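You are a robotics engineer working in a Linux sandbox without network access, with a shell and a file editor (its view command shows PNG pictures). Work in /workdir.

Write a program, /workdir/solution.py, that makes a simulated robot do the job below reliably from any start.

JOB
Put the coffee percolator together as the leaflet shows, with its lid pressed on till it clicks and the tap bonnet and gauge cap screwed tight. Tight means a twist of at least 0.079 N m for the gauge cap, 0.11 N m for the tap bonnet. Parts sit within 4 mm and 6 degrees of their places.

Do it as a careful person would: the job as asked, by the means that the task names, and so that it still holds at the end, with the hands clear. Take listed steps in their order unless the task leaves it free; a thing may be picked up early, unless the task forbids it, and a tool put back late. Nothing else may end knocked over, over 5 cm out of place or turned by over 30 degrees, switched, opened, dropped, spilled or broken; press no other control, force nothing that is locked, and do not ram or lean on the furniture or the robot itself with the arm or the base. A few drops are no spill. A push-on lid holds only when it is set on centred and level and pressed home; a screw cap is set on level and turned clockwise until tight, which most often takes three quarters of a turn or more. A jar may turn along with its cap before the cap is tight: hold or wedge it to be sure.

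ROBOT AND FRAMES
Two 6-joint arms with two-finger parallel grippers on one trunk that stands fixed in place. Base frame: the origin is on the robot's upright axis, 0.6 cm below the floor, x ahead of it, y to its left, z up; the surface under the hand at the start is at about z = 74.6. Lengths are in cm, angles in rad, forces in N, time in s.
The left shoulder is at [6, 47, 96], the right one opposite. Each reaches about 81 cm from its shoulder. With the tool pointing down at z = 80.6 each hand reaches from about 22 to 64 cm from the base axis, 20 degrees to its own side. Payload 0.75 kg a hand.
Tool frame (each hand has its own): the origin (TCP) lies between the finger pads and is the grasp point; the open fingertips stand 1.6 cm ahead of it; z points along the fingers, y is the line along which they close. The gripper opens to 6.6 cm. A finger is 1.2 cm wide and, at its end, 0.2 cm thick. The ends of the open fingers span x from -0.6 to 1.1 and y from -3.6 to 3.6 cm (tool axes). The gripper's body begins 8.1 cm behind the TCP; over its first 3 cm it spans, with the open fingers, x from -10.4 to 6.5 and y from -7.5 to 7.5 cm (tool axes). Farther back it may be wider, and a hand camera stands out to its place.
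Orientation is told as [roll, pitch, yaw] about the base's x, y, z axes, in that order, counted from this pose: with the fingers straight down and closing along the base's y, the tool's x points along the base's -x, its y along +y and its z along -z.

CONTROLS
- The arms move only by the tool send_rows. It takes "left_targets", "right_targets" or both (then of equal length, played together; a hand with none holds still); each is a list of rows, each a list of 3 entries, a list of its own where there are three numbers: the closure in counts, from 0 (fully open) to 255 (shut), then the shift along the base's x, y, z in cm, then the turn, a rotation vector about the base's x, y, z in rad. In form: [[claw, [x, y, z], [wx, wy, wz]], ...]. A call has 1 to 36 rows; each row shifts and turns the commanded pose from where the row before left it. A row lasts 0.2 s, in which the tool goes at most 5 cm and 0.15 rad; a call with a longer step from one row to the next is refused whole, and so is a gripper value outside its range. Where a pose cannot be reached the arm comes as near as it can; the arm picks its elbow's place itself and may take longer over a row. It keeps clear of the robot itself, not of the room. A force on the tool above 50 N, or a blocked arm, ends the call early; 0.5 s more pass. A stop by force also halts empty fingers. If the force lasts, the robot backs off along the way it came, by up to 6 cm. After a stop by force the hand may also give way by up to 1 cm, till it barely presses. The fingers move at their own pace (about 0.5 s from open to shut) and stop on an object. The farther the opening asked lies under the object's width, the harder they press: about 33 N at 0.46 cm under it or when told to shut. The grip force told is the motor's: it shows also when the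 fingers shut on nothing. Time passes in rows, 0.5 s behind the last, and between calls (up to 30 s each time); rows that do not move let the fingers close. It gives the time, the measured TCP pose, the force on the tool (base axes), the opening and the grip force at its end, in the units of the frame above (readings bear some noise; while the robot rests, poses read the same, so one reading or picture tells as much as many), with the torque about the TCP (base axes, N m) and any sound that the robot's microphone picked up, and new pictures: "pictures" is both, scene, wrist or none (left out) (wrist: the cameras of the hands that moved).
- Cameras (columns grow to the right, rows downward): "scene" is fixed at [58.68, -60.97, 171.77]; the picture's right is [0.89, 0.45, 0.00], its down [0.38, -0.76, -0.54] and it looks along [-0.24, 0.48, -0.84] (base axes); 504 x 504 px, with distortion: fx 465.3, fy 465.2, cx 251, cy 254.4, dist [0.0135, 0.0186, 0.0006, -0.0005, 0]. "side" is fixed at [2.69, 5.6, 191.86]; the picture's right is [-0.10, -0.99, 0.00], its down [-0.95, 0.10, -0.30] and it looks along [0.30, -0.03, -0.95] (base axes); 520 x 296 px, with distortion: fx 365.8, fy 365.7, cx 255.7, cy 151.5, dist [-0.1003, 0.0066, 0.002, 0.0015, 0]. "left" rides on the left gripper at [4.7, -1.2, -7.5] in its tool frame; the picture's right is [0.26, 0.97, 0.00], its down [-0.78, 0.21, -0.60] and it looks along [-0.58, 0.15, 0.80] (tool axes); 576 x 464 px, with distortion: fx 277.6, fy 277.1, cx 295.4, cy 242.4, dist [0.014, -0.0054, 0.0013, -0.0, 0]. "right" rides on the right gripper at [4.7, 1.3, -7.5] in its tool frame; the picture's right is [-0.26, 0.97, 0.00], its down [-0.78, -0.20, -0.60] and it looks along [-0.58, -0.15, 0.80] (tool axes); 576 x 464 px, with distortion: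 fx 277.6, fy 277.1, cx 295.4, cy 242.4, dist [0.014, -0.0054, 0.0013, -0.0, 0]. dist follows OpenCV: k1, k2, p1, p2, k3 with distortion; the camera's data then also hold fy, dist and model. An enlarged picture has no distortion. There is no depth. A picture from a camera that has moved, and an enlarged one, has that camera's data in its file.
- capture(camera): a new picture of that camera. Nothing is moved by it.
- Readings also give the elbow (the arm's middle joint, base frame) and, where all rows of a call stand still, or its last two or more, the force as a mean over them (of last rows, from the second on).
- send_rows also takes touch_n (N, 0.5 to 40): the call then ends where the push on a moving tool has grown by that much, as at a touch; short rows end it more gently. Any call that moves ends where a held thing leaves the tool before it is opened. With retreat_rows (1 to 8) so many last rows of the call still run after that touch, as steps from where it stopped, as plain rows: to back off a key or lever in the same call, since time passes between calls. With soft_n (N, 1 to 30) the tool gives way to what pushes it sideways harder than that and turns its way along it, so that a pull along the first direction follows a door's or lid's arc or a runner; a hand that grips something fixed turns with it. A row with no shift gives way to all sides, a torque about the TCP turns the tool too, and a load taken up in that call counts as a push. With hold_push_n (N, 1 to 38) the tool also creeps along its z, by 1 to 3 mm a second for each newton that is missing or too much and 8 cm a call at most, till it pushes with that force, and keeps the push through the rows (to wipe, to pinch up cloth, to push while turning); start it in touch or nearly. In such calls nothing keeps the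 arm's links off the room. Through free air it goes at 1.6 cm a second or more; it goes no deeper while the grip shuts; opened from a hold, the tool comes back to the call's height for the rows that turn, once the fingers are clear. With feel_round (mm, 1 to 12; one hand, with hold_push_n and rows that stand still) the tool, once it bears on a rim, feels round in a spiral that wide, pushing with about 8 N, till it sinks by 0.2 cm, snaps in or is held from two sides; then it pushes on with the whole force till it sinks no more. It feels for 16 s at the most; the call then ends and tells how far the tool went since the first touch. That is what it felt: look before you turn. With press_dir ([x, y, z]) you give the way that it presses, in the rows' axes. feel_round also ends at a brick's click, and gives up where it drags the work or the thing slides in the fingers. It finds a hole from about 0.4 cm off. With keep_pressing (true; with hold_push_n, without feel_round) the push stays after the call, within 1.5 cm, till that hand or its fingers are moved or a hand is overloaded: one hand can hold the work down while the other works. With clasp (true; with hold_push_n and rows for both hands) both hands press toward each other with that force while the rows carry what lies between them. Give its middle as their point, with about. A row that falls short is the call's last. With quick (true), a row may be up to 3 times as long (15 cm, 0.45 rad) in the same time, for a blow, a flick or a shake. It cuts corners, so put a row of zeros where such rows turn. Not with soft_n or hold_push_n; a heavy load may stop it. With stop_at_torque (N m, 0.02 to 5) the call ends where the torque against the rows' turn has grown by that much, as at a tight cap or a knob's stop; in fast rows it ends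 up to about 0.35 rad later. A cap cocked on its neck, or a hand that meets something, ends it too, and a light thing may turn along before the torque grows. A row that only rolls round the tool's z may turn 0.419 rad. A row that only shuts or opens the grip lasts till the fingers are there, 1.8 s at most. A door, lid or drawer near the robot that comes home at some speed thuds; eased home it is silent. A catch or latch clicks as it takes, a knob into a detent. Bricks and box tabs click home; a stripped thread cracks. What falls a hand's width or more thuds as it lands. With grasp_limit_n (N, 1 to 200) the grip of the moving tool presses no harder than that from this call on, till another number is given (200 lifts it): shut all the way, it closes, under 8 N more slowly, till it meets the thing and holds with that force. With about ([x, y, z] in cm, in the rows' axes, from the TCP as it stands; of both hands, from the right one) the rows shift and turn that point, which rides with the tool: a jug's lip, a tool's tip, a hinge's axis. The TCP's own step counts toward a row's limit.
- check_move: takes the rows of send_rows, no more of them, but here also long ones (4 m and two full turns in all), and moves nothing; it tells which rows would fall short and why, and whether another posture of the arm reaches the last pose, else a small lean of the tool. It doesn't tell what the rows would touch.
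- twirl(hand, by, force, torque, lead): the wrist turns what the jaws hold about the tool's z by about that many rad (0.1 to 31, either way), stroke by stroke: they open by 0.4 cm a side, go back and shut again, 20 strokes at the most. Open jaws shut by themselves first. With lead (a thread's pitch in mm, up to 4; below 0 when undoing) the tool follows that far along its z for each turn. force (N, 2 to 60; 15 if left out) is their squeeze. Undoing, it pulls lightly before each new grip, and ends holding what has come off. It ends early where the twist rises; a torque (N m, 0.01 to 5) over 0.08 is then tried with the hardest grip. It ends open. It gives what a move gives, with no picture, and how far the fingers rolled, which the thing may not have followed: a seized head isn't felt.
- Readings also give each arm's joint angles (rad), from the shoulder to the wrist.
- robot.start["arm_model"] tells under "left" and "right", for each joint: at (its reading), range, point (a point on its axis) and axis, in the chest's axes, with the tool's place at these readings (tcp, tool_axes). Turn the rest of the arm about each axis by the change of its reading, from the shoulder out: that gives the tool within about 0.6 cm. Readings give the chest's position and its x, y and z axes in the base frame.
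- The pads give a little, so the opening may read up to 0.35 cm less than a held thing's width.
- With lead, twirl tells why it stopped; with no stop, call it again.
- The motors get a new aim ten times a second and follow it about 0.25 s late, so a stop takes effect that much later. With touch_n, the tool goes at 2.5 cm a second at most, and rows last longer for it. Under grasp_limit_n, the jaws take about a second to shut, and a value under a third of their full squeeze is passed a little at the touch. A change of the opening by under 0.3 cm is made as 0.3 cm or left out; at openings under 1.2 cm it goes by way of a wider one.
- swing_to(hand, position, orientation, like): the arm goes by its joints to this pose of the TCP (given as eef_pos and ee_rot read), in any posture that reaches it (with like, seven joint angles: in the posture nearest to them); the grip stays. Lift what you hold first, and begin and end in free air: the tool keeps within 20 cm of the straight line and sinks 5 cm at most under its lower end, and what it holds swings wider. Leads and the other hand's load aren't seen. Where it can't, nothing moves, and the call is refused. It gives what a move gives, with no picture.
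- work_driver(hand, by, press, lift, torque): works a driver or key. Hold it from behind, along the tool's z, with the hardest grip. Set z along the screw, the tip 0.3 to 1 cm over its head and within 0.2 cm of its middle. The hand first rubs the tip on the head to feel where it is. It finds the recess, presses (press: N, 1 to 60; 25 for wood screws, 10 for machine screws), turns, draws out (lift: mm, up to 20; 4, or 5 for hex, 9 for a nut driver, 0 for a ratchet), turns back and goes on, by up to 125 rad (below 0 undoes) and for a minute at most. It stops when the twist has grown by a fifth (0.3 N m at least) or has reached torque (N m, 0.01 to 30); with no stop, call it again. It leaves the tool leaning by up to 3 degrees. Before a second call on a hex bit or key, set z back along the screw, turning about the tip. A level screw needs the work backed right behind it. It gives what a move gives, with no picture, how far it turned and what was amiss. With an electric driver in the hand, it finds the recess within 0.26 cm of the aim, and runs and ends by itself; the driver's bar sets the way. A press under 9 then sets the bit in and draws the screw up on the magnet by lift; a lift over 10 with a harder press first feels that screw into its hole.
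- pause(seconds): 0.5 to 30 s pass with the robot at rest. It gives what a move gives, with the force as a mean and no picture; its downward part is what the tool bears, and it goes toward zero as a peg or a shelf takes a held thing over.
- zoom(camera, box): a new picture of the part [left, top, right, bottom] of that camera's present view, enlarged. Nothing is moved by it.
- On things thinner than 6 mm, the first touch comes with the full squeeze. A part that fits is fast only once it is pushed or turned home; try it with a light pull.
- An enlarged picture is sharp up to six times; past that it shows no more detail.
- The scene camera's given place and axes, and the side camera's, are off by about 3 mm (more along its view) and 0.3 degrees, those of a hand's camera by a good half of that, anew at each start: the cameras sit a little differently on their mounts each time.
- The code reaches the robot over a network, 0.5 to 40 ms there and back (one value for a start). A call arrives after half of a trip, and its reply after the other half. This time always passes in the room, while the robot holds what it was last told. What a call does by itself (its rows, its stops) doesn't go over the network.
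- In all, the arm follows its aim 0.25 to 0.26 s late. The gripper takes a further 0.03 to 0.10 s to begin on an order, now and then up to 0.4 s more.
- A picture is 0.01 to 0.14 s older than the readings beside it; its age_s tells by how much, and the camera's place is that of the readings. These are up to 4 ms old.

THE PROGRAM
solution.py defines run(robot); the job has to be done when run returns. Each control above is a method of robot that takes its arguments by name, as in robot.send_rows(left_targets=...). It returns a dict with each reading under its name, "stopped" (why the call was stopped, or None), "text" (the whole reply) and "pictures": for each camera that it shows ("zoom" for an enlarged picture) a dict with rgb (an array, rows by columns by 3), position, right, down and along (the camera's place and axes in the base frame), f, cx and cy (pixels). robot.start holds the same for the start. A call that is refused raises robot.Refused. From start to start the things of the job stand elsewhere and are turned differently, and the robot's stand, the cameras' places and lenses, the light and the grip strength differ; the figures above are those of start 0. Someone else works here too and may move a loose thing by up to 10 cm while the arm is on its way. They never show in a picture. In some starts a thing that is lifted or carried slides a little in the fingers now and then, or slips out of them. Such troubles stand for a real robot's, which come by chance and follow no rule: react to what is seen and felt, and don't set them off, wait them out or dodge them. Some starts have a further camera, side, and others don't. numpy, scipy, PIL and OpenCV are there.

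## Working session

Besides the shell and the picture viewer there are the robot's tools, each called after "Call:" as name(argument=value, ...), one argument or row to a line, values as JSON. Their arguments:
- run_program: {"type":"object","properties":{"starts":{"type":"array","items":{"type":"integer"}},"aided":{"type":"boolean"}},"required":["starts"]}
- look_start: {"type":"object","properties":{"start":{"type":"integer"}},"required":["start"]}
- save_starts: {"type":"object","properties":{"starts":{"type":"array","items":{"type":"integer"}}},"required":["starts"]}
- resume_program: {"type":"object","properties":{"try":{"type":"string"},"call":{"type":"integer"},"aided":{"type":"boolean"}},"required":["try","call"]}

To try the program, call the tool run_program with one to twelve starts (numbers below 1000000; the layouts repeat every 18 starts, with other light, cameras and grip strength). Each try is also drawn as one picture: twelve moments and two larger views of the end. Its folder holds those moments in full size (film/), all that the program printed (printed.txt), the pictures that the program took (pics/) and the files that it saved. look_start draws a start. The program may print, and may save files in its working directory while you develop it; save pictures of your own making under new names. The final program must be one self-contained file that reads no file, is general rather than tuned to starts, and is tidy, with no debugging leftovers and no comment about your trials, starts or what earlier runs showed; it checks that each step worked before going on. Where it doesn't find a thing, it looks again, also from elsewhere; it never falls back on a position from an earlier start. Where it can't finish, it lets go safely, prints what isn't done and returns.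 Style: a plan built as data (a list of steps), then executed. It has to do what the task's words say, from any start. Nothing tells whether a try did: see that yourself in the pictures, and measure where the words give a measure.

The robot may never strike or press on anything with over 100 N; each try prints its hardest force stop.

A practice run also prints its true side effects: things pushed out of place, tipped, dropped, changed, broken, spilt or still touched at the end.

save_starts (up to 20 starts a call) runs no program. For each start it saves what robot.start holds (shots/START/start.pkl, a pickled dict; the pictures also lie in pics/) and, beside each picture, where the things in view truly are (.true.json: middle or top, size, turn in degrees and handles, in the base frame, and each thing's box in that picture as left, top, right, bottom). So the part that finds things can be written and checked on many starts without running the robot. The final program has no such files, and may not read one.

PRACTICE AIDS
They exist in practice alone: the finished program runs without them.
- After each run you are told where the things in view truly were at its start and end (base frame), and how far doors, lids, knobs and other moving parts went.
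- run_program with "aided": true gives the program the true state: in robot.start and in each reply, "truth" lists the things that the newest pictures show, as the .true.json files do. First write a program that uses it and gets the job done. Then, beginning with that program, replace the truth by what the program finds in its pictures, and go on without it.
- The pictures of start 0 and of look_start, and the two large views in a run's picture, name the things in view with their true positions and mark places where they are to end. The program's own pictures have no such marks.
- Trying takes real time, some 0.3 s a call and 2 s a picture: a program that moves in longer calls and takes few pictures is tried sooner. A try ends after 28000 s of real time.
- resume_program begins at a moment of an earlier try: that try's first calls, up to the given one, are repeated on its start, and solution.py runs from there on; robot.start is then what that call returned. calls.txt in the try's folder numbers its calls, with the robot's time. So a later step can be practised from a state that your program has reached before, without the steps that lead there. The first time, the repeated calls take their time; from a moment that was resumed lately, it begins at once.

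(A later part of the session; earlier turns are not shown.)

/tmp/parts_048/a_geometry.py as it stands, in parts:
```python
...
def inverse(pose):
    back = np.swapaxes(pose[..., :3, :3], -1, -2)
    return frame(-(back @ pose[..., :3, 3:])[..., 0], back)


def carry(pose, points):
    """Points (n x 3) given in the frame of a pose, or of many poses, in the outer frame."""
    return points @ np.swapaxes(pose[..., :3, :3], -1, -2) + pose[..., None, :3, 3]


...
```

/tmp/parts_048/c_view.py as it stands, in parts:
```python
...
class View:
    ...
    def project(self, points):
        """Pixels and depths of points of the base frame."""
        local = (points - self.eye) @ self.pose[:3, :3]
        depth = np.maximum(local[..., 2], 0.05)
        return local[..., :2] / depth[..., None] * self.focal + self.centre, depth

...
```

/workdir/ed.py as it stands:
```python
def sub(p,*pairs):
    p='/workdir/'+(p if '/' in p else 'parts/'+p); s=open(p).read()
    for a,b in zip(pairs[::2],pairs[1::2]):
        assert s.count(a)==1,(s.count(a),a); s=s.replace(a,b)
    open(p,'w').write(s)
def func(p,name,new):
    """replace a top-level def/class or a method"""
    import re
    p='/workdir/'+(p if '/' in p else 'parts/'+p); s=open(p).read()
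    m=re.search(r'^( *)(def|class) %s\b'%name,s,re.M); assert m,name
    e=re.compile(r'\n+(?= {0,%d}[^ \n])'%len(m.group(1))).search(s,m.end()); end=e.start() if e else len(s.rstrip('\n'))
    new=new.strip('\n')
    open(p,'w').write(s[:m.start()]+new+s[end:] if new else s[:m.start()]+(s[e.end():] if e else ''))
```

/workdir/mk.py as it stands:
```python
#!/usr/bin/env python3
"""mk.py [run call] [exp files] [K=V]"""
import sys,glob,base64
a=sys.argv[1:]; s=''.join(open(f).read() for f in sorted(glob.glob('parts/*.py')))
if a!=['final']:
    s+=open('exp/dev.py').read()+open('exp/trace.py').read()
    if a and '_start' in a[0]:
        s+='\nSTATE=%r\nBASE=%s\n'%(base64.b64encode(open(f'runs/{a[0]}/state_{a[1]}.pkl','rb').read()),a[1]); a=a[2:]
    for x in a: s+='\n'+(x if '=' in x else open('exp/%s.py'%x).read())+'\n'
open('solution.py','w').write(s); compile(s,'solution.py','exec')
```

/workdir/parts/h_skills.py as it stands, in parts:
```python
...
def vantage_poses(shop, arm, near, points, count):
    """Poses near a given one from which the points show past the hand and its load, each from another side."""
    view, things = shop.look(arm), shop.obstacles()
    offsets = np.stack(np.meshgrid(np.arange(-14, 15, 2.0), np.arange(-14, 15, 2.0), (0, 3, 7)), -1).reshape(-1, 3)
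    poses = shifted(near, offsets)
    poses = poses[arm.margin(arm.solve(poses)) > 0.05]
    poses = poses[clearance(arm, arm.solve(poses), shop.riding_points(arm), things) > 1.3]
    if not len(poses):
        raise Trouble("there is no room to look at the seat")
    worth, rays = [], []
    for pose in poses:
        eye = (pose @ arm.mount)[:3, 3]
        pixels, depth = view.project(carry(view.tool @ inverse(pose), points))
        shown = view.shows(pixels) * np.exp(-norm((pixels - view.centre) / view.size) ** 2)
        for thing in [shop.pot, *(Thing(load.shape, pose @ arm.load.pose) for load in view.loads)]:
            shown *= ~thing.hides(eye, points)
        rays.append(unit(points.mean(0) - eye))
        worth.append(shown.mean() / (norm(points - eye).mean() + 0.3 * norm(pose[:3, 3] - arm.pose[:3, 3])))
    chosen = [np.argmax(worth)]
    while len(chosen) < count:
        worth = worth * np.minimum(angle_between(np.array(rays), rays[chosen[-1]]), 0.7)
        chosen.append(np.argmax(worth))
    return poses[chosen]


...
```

```bash
cd /workdir; cat > /tmp/e.py <<'EOF'
from ed import *
sub('parts/h_skills.py', "pixels, depth = view.project(carry(view.tool @ inverse(pose), points))", "pixels = view.project(carry(view.tool @ inverse(pose), points))[0]")
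EOF
PYTHONPATH=. python3 /tmp/e.py; ./mk.py final; cp -r parts /tmp/parts_049
```

```text
(no output)
```

Call:
run_program(
  starts=[1000,1001,1002,1003,1004,1005,1006,1007,1008,1009],
  aided=false,
)

```text
start 1000: the program ran to its end; ended at 1482 s after 728 calls; force stops 0; side effects: none; picture: runs/049_start1000/film.png
truly, at the start (base frame, cm): percolator pot middle [55.9, -5.8, 83.7], turned -87.0 degrees; pump stem middle [33.6, 15.4, 80.5], turned 180.0 degrees; stem spring middle [31.7, 2.7, 74.8], turned 43.0 degrees; coffee basket middle [47.1, 12.9, 76.0], turned -91.0 degrees; water spreader middle [40.3, 32.8, 74.4], turned 131.0 degrees; gauge tube middle [49.8, -49.5, 79.4], turned -85.0 degrees; tap seal middle [34.7, -5.8, 74.8], turned 92.0 degrees; percolator lid middle [46.2, -30.1, 76.0], turned 92.0 degrees; gauge cap middle [39.5, -42.7, 74.8], turned -13.0 degrees; tap bonnet middle [32.6, -26.0, 75.5], turned -165.0 degrees; leaflet middle [64.0, 31.2, 87.0], turned -88.0 degrees; leaflet middle [66.4, -42.8, 87.0], turned 92.0 degrees
truly, at the end (base frame, cm): percolator pot middle [41.2, -6.4, 83.7], turned -38.0 degrees; pump stem middle [44.4, -2.3, 86.5], turned -101.0 degrees; coffee basket middle [44.4, -2.3, 88.7], turned -85.0 degrees; water spreader middle [44.4, -2.2, 91.6], turned -87.0 degrees; gauge tube middle [37.0, -11.7, 86.9], turned -24.0 degrees; tap seal middle [33.6, -16.1, 82.5], turned -92.0 degrees; percolator lid middle [44.4, -2.3, 95.2], turned -128.0 degrees; gauge cap middle [37.0, -11.8, 91.4], turned -178.0 degrees; tap bonnet middle [33.6, -16.1, 84.4], turned -159.0 degrees; tube holder middle [49.8, -49.5, 75.2], turned -85.0 degrees; stand mixer cord middle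 [41.8, 84.4, 92.5]
truly, parts that move: stand mixer head turns from 0 (shut) to 50 (open) degrees: -0 at the start, -0 to -0 on the way, -0 at the end; stand mixer beater turns from 0 (shut) to 180 (open) degrees: 0 at the start, 0 to 0 on the way, 0 at the end
Done: find the pot and its parts.
Done: stand the pump stem in the well.
Done: slide the spring onto the stem.
Done: slide the basket onto the stem.
Done: lay the spreader on the basket.
Done: press the lid on till it clicks.
Done: push the seal into the tap.
Done: screw the tap bonnet tight.
Done: slide the gauge tube into its sockets.
Done: screw the gauge cap tight.
Done: take the hands away.

start 1001: the program ran to its end; ended at 1383 s after 705 calls; force stops 0; side effects: none; picture: runs/049_start1001/film.png
truly, at the start (base frame, cm): percolator pot middle [52.7, -1.0, 84.6], turned -100.0 degrees; pump stem middle [33.2, 5.3, 81.4], turned -10.0 degrees; stem spring middle [51.5, 26.6, 75.7], turned -91.0 degrees; coffee basket middle [40.0, 25.7, 76.9], turned 156.0 degrees; water spreader middle [40.2, 43.3, 75.3], turned -122.0 degrees; gauge tube middle [38.1, -42.0, 80.3], turned -98.0 degrees; tap seal middle [37.9, 15.1, 75.7], turned -60.0 degrees; percolator lid middle [43.6, -25.9, 76.9], turned 94.0 degrees; gauge cap middle [47.7, -50.9, 75.7], turned -36.0 degrees; tap bonnet middle [30.9, -20.3, 76.4], turned 95.0 degrees; leaflet middle [66.0, 35.9, 87.9], turned -91.0 degrees
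truly, at the end (base frame, cm): percolator pot middle [37.5, 2.8, 84.6], turned -78.0 degrees; pump stem middle [42.5, 3.9, 87.4], turned -84.0 degrees; coffee basket middle [42.5, 3.9, 89.6], turned -142.0 degrees; water spreader middle [42.5, 3.9, 92.5], turned -38.0 degrees; gauge tube middle [30.8, 1.4, 87.8], turned 162.0 degrees; tap seal middle [25.4, 0.3, 83.4], turned -71.0 degrees; percolator lid middle [42.5, 3.8, 96.1], turned -148.0 degrees; gauge cap middle [30.7, 1.4, 92.3], turned -60.0 degrees; tap bonnet middle [25.4, 0.2, 85.3], turned 164.0 degrees; tube holder middle [38.0, -42.0, 76.1], turned -97.0 degrees
Done: find the pot and its parts.
Done: stand the pump stem in the well.
Done: slide the spring onto the stem.
Done: slide the basket onto the stem.
Done: lay the spreader on the basket.
Done: press the lid on till it clicks.
Done: push the seal into the tap.
Done: screw the tap bonnet tight.
Done: slide the gauge tube into its sockets.
Done: screw the gauge cap tight.
Done: take the hands away.

start 1002: the program ran to its end; ended at 1409 s after 704 calls; force stops 0; side effects: none; picture: runs/049_start1002/film.png
truly, at the start (base frame, cm): percolator pot middle [55.6, 9.7, 84.2], turned -87.0 degrees; pump stem middle [36.6, 11.3, 81.0], turned -88.0 degrees; stem spring middle [38.2, 36.2, 75.3], turned -86.0 degrees; coffee basket middle [47.3, 30.1, 76.5], turned -83.0 degrees; water spreader middle [39.7, 53.5, 74.9], turned -6.0 degrees; gauge tube middle [56.2, -27.9, 79.9], turned -104.0 degrees; tap seal middle [39.1, -14.9, 75.3], turned -144.0 degrees; percolator lid middle [51.2, -14.0, 76.5], turned 97.0 degrees; gauge cap middle [49.5, -26.9, 75.3], turned 75.0 degrees; tap bonnet middle [39.5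, -20.8, 76.0], turned 106.0 degrees; leaflet middle [64.3, 46.8, 87.5], turned -82.0 degrees
truly, at the end (base frame, cm): percolator pot middle [40.7, -5.6, 84.2], turned -67.0 degrees; pump stem middle [45.5, -3.6, 87.0], turned -151.0 degrees; stem spring middle [45.6, -3.5, 85.8], turned 20.0 degrees; coffee basket middle [45.6, -3.6, 89.2], turned 98.0 degrees; water spreader middle [45.6, -3.6, 92.1], turned 115.0 degrees; gauge tube middle [34.4, -8.1, 87.4], turned -2.0 degrees; tap seal middle [29.3, -10.3, 83.0], turned 74.0 degrees; percolator lid middle [45.5, -3.6, 95.7], turned 83.0 degrees; gauge cap middle [34.4, -8.2, 91.9], turned -104.0 degrees; tap bonnet middle [29.3, -10.3, 84.9], turned 173.0 degrees
Done: find the pot and its parts.
Done: stand the pump stem in the well.
Done: slide the spring onto the stem.
Done: slide the basket onto the stem.
Done: lay the spreader on the basket.
Done: press the lid on till it clicks.
Done: push the seal into the tap.
Done: screw the tap bonnet tight.
Done: slide the gauge tube into its sockets.
Done: screw the gauge cap tight.
Done: take the hands away.

start 1003: the program ran to its end; ended at 1386 s after 729 calls; force stops 0; side effects: none; picture: runs/049_start1003/film.png
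truly, at the start (base frame, cm): percolator pot middle [56.0, -11.0, 84.7], turned -88.0 degrees; pump stem middle [38.6, 5.4, 81.4], turned -126.0 degrees; stem spring middle [51.4, 37.9, 75.8], turned 11.0 degrees; coffee basket middle [49.4, 11.5, 76.9], turned -93.0 degrees; water spreader middle [48.4, 24.6, 75.4], turned 179.0 degrees; gauge tube middle [45.4, -46.9, 80.4], turned -105.0 degrees; tap seal middle [38.9, -22.0, 75.8], turned 102.0 degrees; percolator lid middle [48.7, -33.3, 77.0], turned 95.0 degrees; gauge cap middle [38.2, -53.4, 75.8], turned 63.0 degrees; tap bonnet middle [54.0, -57.0, 76.5], turned 155.0 degrees; leaflet middle [67.3, 26.4, 87.9], turned -87.0 degrees
truly, at the end (base frame, cm): percolator pot middle [37.9, -6.4, 84.7], turned -42.0 degrees; pump stem middle [41.4, -2.6, 87.4], turned -99.0 degrees; stem spring middle [41.4, -2.7, 86.3], turned -64.0 degrees; coffee basket middle [41.5, -2.6, 89.6], turned -122.0 degrees; water spreader middle [41.4, -2.6, 92.6], turned 132.0 degrees; gauge tube middle [33.3, -11.5, 87.9], turned -76.0 degrees; tap seal middle [29.6, -15.5, 83.4], turned 79.0 degrees; percolator lid middle [41.4, -2.6, 96.2], turned -100.0 degrees; gauge cap middle [33.3, -11.5, 92.4], turned 164.0 degrees; tap bonnet middle [29.6, -15.5, 85.4], turned -43.0 degrees; tube holder middle [45.3, -46.9, 76.2], turned -105.0 degrees
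Done: find the pot and its parts.
Done: stand the pump stem in the well.
Done: slide the spring onto the stem.
Done: slide the basket onto the stem.
Done: lay the spreader on the basket.
Done: press the lid on till it clicks.
Done: push the seal into the tap.
Done: screw the tap bonnet tight.
Done: slide the gauge tube into its sockets.
Done: screw the gauge cap tight.
Done: take the hands away.

start 1004: the program ran to its end; ended at 1342 s after 681 calls; force stops 0; side effects: none; picture: runs/049_start1004/film.png
truly, at the start (base frame, cm): percolator pot middle [49.7, 3.1, 84.2], turned -94.0 degrees; pump stem middle [31.9, 33.3, 80.9], turned 174.0 degrees; stem spring middle [27.9, 25.0, 75.3], turned 122.0 degrees; coffee basket middle [40.5, 23.3, 76.4], turned -77.0 degrees; water spreader middle [44.1, 39.6, 74.9], turned 128.0 degrees; gauge tube middle [43.0, -33.6, 79.9], turned -93.0 degrees; tap seal middle [33.8, -39.5, 75.3], turned 13.0 degrees; percolator lid middle [44.8, -20.6, 76.5], turned 94.0 degrees; gauge cap middle [32.2, -19.4, 75.3], turned 3.0 degrees; tap bonnet middle [47.0, -44.9, 76.0], turned -19.0 degrees; tube holder middle [43.0, -33.6, 75.7], turned -93.0 degrees; leaflet middle [62.6, 42.1, 87.5], turned -87.0 degrees; leaflet middle [66.1, -31.8, 87.5], turned 93.0 degrees
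truly, at the end (base frame, cm): percolator pot middle [35.9, -6.6, 84.2], turned -43.0 degrees; pump stem middle [39.5, -2.8, 86.9], turned -119.0 degrees; coffee basket middle [39.5, -2.7, 89.1], turned 12.0 degrees; water spreader middle [39.5, -2.8, 92.1], turned -159.0 degrees; gauge tube middle [31.2, -11.5, 87.4], turned -155.0 degrees; tap seal middle [27.4, -15.6, 82.9], turned 37.0 degrees; percolator lid middle [39.4, -2.8, 95.7], turned 108.0 degrees; gauge cap middle [31.2, -11.6, 91.9], turned 164.0 degrees; tap bonnet middle [27.4, -15.6, 84.9], turned 31.0 degrees; tube holder middle [42.9, -33.6, 75.7], turned -92.0 degrees
Done: find the pot and its parts.
Done: stand the pump stem in the well.
Done: slide the spring onto the stem.
Done: slide the basket onto the stem.
Done: lay the spreader on the basket.
Done: press the lid on till it clicks.
Done: push the seal into the tap.
Done: screw the tap bonnet tight.
Done: slide the gauge tube into its sockets.
Done: screw the gauge cap tight.
Done: take the hands away.

start 1005: the program ran to its end; ended at 1494 s after 742 calls; force stops 0; side effects: none; picture: runs/049_start1005/film.png
truly, at the start (base frame, cm): percolator pot middle [56.2, 8.7, 84.5], turned -92.0 degrees; pump stem middle [34.1, 7.8, 81.3], turned 175.0 degrees; stem spring middle [32.3, 19.4, 75.6], turned 14.0 degrees; coffee basket middle [47.2, 28.7, 76.8], turned -85.0 degrees; water spreader middle [41.9, 44.5, 75.2], turned 26.0 degrees; gauge tube middle [49.4, -31.4, 80.2], turned -102.0 degrees; tap seal middle [33.0, -18.3, 75.6], turned -134.0 degrees; percolator lid middle [44.5, -17.3, 76.8], turned 95.0 degrees; gauge cap middle [42.7, -34.5, 75.6], turned 144.0 degrees; tap bonnet middle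 [49.7, -40.3, 76.3], turned 171.0 degrees; tube holder middle [49.4, -31.4, 76.0], turned -102.0 degrees; leaflet middle [69.7, -26.6, 87.8], turned 95.0 degrees
truly, at the end (base frame, cm): percolator pot middle [38.0, -3.2, 84.5], turned -37.0 degrees; pump stem middle [41.2, 0.8, 87.3], turned 85.0 degrees; coffee basket middle [41.2, 0.8, 89.5], turned 114.0 degrees; water spreader middle [41.2, 0.9, 92.4], turned 121.0 degrees; gauge tube middle [33.9, -8.7, 87.7], turned 178.0 degrees; tap seal middle [30.5, -13.1, 83.3], turned -118.0 degrees; percolator lid middle [41.2, 0.9, 96.1], turned 53.0 degrees; gauge cap middle [33.9, -8.7, 92.3], turned -33.0 degrees; tap bonnet middle [30.5, -13.1, 85.3], turned 168.0 degrees
Done: find the pot and its parts.
Done: stand the pump stem in the well.
Done: slide the spring onto the stem.
Done: slide the basket onto the stem.
Done: lay the spreader on the basket.
Done: press the lid on till it clicks.
Done: push the seal into the tap.
Trouble while trying to screw the tap bonnet tight: the tap bonnet is no longer where it was seen
Done: screw the tap bonnet tight.
Done: slide the gauge tube into its sockets.
Done: screw the gauge cap tight.
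Done: take the hands away.

start 1006: the program ran to its end; ended at 1437 s after 743 calls; force stops 0; side effects: none; picture: runs/049_start1006/film.png
truly, at the start (base frame, cm): percolator pot middle [45.9, -1.4, 83.6], turned -94.0 degrees; pump stem middle [30.4, 17.2, 80.3], turned 151.0 degrees; stem spring middle [28.4, 4.0, 74.7], turned 17.0 degrees; coffee basket middle [43.4, 19.9, 75.8], turned 73.0 degrees; water spreader middle [42.5, 37.7, 74.3], turned -93.0 degrees; gauge tube middle [48.3, -40.2, 79.3], turned -90.0 degrees; tap seal middle [38.2, -46.4, 74.7], turned 103.0 degrees; percolator lid middle [38.2, -25.7, 75.9], turned 92.0 degrees; gauge cap middle [37.6, -38.9, 74.7], turned -84.0 degrees; tap bonnet middle [27.0, -6.5, 75.4], turned 78.0 degrees
truly, at the end (base frame, cm): percolator pot middle [41.5, -6.0, 83.6], turned -18.0 degrees; pump stem middle [43.1, -1.2, 86.3], turned -109.0 degrees; coffee basket middle [43.2, -1.1, 88.5], turned 101.0 degrees; water spreader middle [43.2, -1.1, 91.5], turned 113.0 degrees; gauge tube middle [39.3, -12.5, 86.8], turned -58.0 degrees; tap seal middle [37.6, -17.8, 82.4], turned -119.0 degrees; percolator lid middle [43.1, -1.2, 95.1], turned 28.0 degrees; gauge cap middle [39.3, -12.6, 91.3], turned -142.0 degrees; tap bonnet middle [37.6, -17.8, 84.3], turned 162.0 degrees; tube holder middle [48.2, -40.2, 75.1], turned -90.0 degrees
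truly, parts that move: stand mixer head turns from 0 (shut) to 50 (open) degrees: -0 at the start, -0 to -0 on the way, -0 at the end
Done: find the pot and its parts.
Done: stand the pump stem in the well.
Done: slide the spring onto the stem.
Done: slide the basket onto the stem.
Done: lay the spreader on the basket.
Done: press the lid on till it clicks.
Done: push the seal into the tap.
Done: screw the tap bonnet tight.
Done: slide the gauge tube into its sockets.
Done: screw the gauge cap tight.
Done: take the hands away.

start 1007: the program ran to its end; ended at 1483 s after 724 calls; force stops 0; side effects: none; picture: runs/049_start1007/film.png
truly, at the start (base frame, cm): percolator pot middle [47.7, 8.8, 84.4], turned -83.0 degrees; pump stem middle [27.3, 23.4, 81.1], turned 65.0 degrees; stem spring middle [42.8, 36.9, 75.5], turned 72.0 degrees; coffee basket middle [38.9, 27.1, 76.6], turned 99.0 degrees; water spreader middle [33.9, 46.5, 75.1], turned 49.0 degrees; gauge tube middle [47.1, -33.8, 80.1], turned -101.0 degrees; tap seal middle [28.5, 4.9, 75.5], turned -160.0 degrees; percolator lid middle [39.9, -18.2, 76.7], turned 94.0 degrees; gauge cap middle [40.3, -36.1, 75.5], turned -7.0 degrees; tap bonnet middle [27.5, 10.7, 76.2], turned -78.0 degrees; tube holder middle [47.1, -33.8, 75.9], turned -101.0 degrees; leaflet middle [58.9, 46.6, 87.6], turned -85.0 degrees; leaflet middle [64.4, -27.2, 87.6], turned 95.0 degrees
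truly, at the end (base frame, cm): percolator pot middle [38.0, 1.6, 84.4], turned -72.0 degrees; pump stem middle [43.0, 3.2, 87.1], turned -101.0 degrees; coffee basket middle [43.0, 3.1, 89.3], turned -9.0 degrees; water spreader middle [43.1, 3.2, 92.3], turned -94.0 degrees; gauge tube middle [31.6, -0.5, 87.6], turned -28.0 degrees; tap seal middle [26.4, -2.3, 83.1], turned 107.0 degrees; percolator lid middle [42.9, 3.2, 95.9], turned -43.0 degrees; gauge cap middle [31.5, -0.6, 92.1], turned 178.0 degrees; tap bonnet middle [26.3, -2.3, 85.1], turned 80.0 degrees; tube holder middle [47.0, -33.9, 75.9], turned -101.0 degrees; leaflet middle [58.9, 46.6, 87.6], turned -85.0 degrees
Done: find the pot and its parts.
Done: stand the pump stem in the well.
Done: slide the spring onto the stem.
Done: slide the basket onto the stem.
Trouble while trying to lay the spreader on the basket: the water spreader is no longer where it was seen
Done: lay the spreader on the basket.
Done: press the lid on till it clicks.
Done: push the seal into the tap.
Done: screw the tap bonnet tight.
Done: slide the gauge tube into its sockets.
Done: screw the gauge cap tight.
Done: take the hands away.

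start 1008: the program ran to its end; ended at 1270 s after 653 calls; force stops 0; side effects: none; picture: runs/049_start1008/film.png
truly, at the start (base frame, cm): percolator pot middle [49.8, -0.7, 84.6], turned -96.0 degrees; pump stem middle [35.6, 30.5, 81.4], turned -108.0 degrees; stem spring middle [29.3, 10.7, 75.7], turned 29.0 degrees; coffee basket middle [44.0, 19.8, 76.9], turned -177.0 degrees; water spreader middle [46.3, 34.0, 75.3], turned 74.0 degrees; gauge tube middle [48.0, -38.4, 80.3], turned -93.0 degrees; tap seal middle [38.3, -42.0, 75.7], turned 46.0 degrees; percolator lid middle [43.1, -22.9, 76.9], turned 88.0 degrees; gauge cap middle [43.0, -47.7, 75.7], turned 136.0 degrees; tap bonnet middle [33.1, -36.0, 76.4], turned -12.0 degrees; tube holder middle [48.0, -38.4, 76.1], turned -93.0 degrees
truly, at the end (base frame, cm): percolator pot middle [37.7, -5.1, 84.6], turned -31.0 degrees; pump stem middle [40.5, -0.7, 87.4], turned 114.0 degrees; coffee basket middle [40.5, -0.6, 89.5], turned -83.0 degrees; water spreader middle [40.5, -0.7, 92.5], turned -83.0 degrees; gauge tube middle [34.2, -11.0, 87.8], turned -60.0 degrees; tap seal middle [31.2, -15.7, 83.4], turned -150.0 degrees; percolator lid middle [40.4, -0.7, 96.1], turned -121.0 degrees; gauge cap middle [34.2, -11.0, 92.3], turned 118.0 degrees; tap bonnet middle [31.3, -15.7, 85.3], turned -151.0 degrees; tube holder middle [48.0, -38.4, 76.1], turned -93.0 degrees
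Done: find the pot and its parts.
Done: stand the pump stem in the well.
Done: slide the spring onto the stem.
Done: slide the basket onto the stem.
Done: lay the spreader on the basket.
Done: press the lid on till it clicks.
Done: push the seal into the tap.
Done: screw the tap bonnet tight.
Done: slide the gauge tube into its sockets.
Done: screw the gauge cap tight.
Done: take the hands away.

start 1009: the program ran to its end; ended at 1468 s after 739 calls; force stops 0; side effects: none; picture: runs/049_start1009/film.png
truly, at the start (base frame, cm): percolator pot middle [53.0, -0.1, 83.5], turned -98.0 degrees; pump stem middle [30.9, 33.9, 80.3], turned 62.0 degrees; coffee basket middle [41.7, 22.1, 75.8], turned -99.0 degrees; water spreader middle [39.6, 45.8, 74.2], turned -153.0 degrees; gauge tube middle [49.4, -40.2, 79.2], turned -97.0 degrees; tap seal middle [34.0, -40.5, 74.6], turned -123.0 degrees; percolator lid middle [39.8, -24.3, 75.8], turned 89.0 degrees; gauge cap middle [43.9, -49.4, 74.6], turned 82.0 degrees; tap bonnet middle [40.1, -41.2, 75.3], turned -23.0 degrees; leaflet middle [64.2, 36.2, 86.8], turned -90.0 degrees; tube holder middle [49.4, -40.2, 75.0], turned -97.0 degrees
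truly, at the end (base frame, cm): percolator pot middle [36.1, -3.8, 83.5], turned -30.0 degrees; pump stem middle [38.7, 0.6, 86.3], turned 131.0 degrees; coffee basket middle [38.7, 0.6, 88.5], turned 7.0 degrees; water spreader middle [38.7, 0.6, 91.4], turned -66.0 degrees; gauge tube middle [32.6, -9.7, 86.7], turned -76.0 degrees; tap seal middle [29.8, -14.4, 82.3], turned 154.0 degrees; percolator lid middle [38.7, 0.7, 95.0], turned -16.0 degrees; gauge cap middle [32.6, -9.7, 91.2], turned -133.0 degrees; tap bonnet middle [29.9, -14.4, 84.2], turned -154.0 degrees; tube holder middle [49.4, -40.4, 75.0], turned -97.0 degrees
truly, parts that move: stand mixer head turns from 0 (shut) to 50 (open) degrees: -0 at the start, -0 to -0 on the way, -0 at the end
Done: find the pot and its parts.
Done: stand the pump stem in the well.
Done: slide the spring onto the stem.
Done: slide the basket onto the stem.
Done: lay the spreader on the basket.
Done: press the lid on till it clicks.
Done: push the seal into the tap.
Trouble while trying to screw the tap bonnet tight: the tap bonnet is no longer where it was seen
Done: screw the tap bonnet tight.
Done: slide the gauge tube into its sockets.
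Done: screw the gauge cap tight.
Done: take the hands away.
```

```bash
cd /workdir; ls runs/049_start1006; ls runs/049_start1006/film | head -20; head -c 600 runs/049_start1006/calls.txt; grep -ci -E "snap|click" runs/049_*/calls.txt; grep -ci thud runs/049_*/calls.txt
```

```text
calls.txt
film
film.png
pics
printed.txt
solution.py
00_0s.png
01_43s.png
02_116s.png
03_163s.png
04_233s.png
05_326s.png
06_520s.png
07_726s.png
08_942s.png
09_1105s.png
10_1297s.png
11_1437s.png
1 3.2 s send_rows
2 7.3 s send_rows
3 11.4 s send_rows
4 15.4 s send_rows
5 18.6 s send_rows
6 22.3 s send_rows
7 25.1 s send_rows
8 29.3 s send_rows
9 36.2 s send_rows
10 40.4 s send_rows
11 43.1 s send_rows
12 46.9 s send_rows
13 50.3 s send_rows
14 54.2 s send_rows
15 58.4 s send_rows
16 62.8 s send_rows
17 98.1 s send_rows
18 98.1 s zoom
19 100.5 s send_rows
20 100.5 s zoom
21 102.8 s send_rows
22 103.9 s send_rows
23 105.0 s send_rows
24 106.1 s send_rows
25 107.2 s send_rows
26 107.3 s zoom
27 109.5 s send_rows
28 110.8 s send_rows
29 112.2 s send_rows
30 113.7 s send_rows
31 115.0 s senruns/049_start1000/calls.txt:0
runs/049_start1001/calls.txt:0
runs/049_start1002/calls.txt:0
runs/049_start1003/calls.txt:0
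runs/049_start1004/calls.txt:0
runs/049_start1005/calls.txt:0
runs/049_start1006/calls.txt:0
runs/049_start1007/calls.txt:0
runs/049_start1008/calls.txt:0
runs/049_start1009/calls.txt:0
runs/049_start1000/calls.txt:0
runs/049_start1001/calls.txt:0
runs/049_start1002/calls.txt:0
runs/049_start1003/calls.txt:0
runs/049_start1004/calls.txt:0
runs/049_start1005/calls.txt:0
runs/049_start1006/calls.txt:0
runs/049_start1007/calls.txt:0
runs/049_start1008/calls.txt:0
runs/049_start1009/calls.txt:0
```

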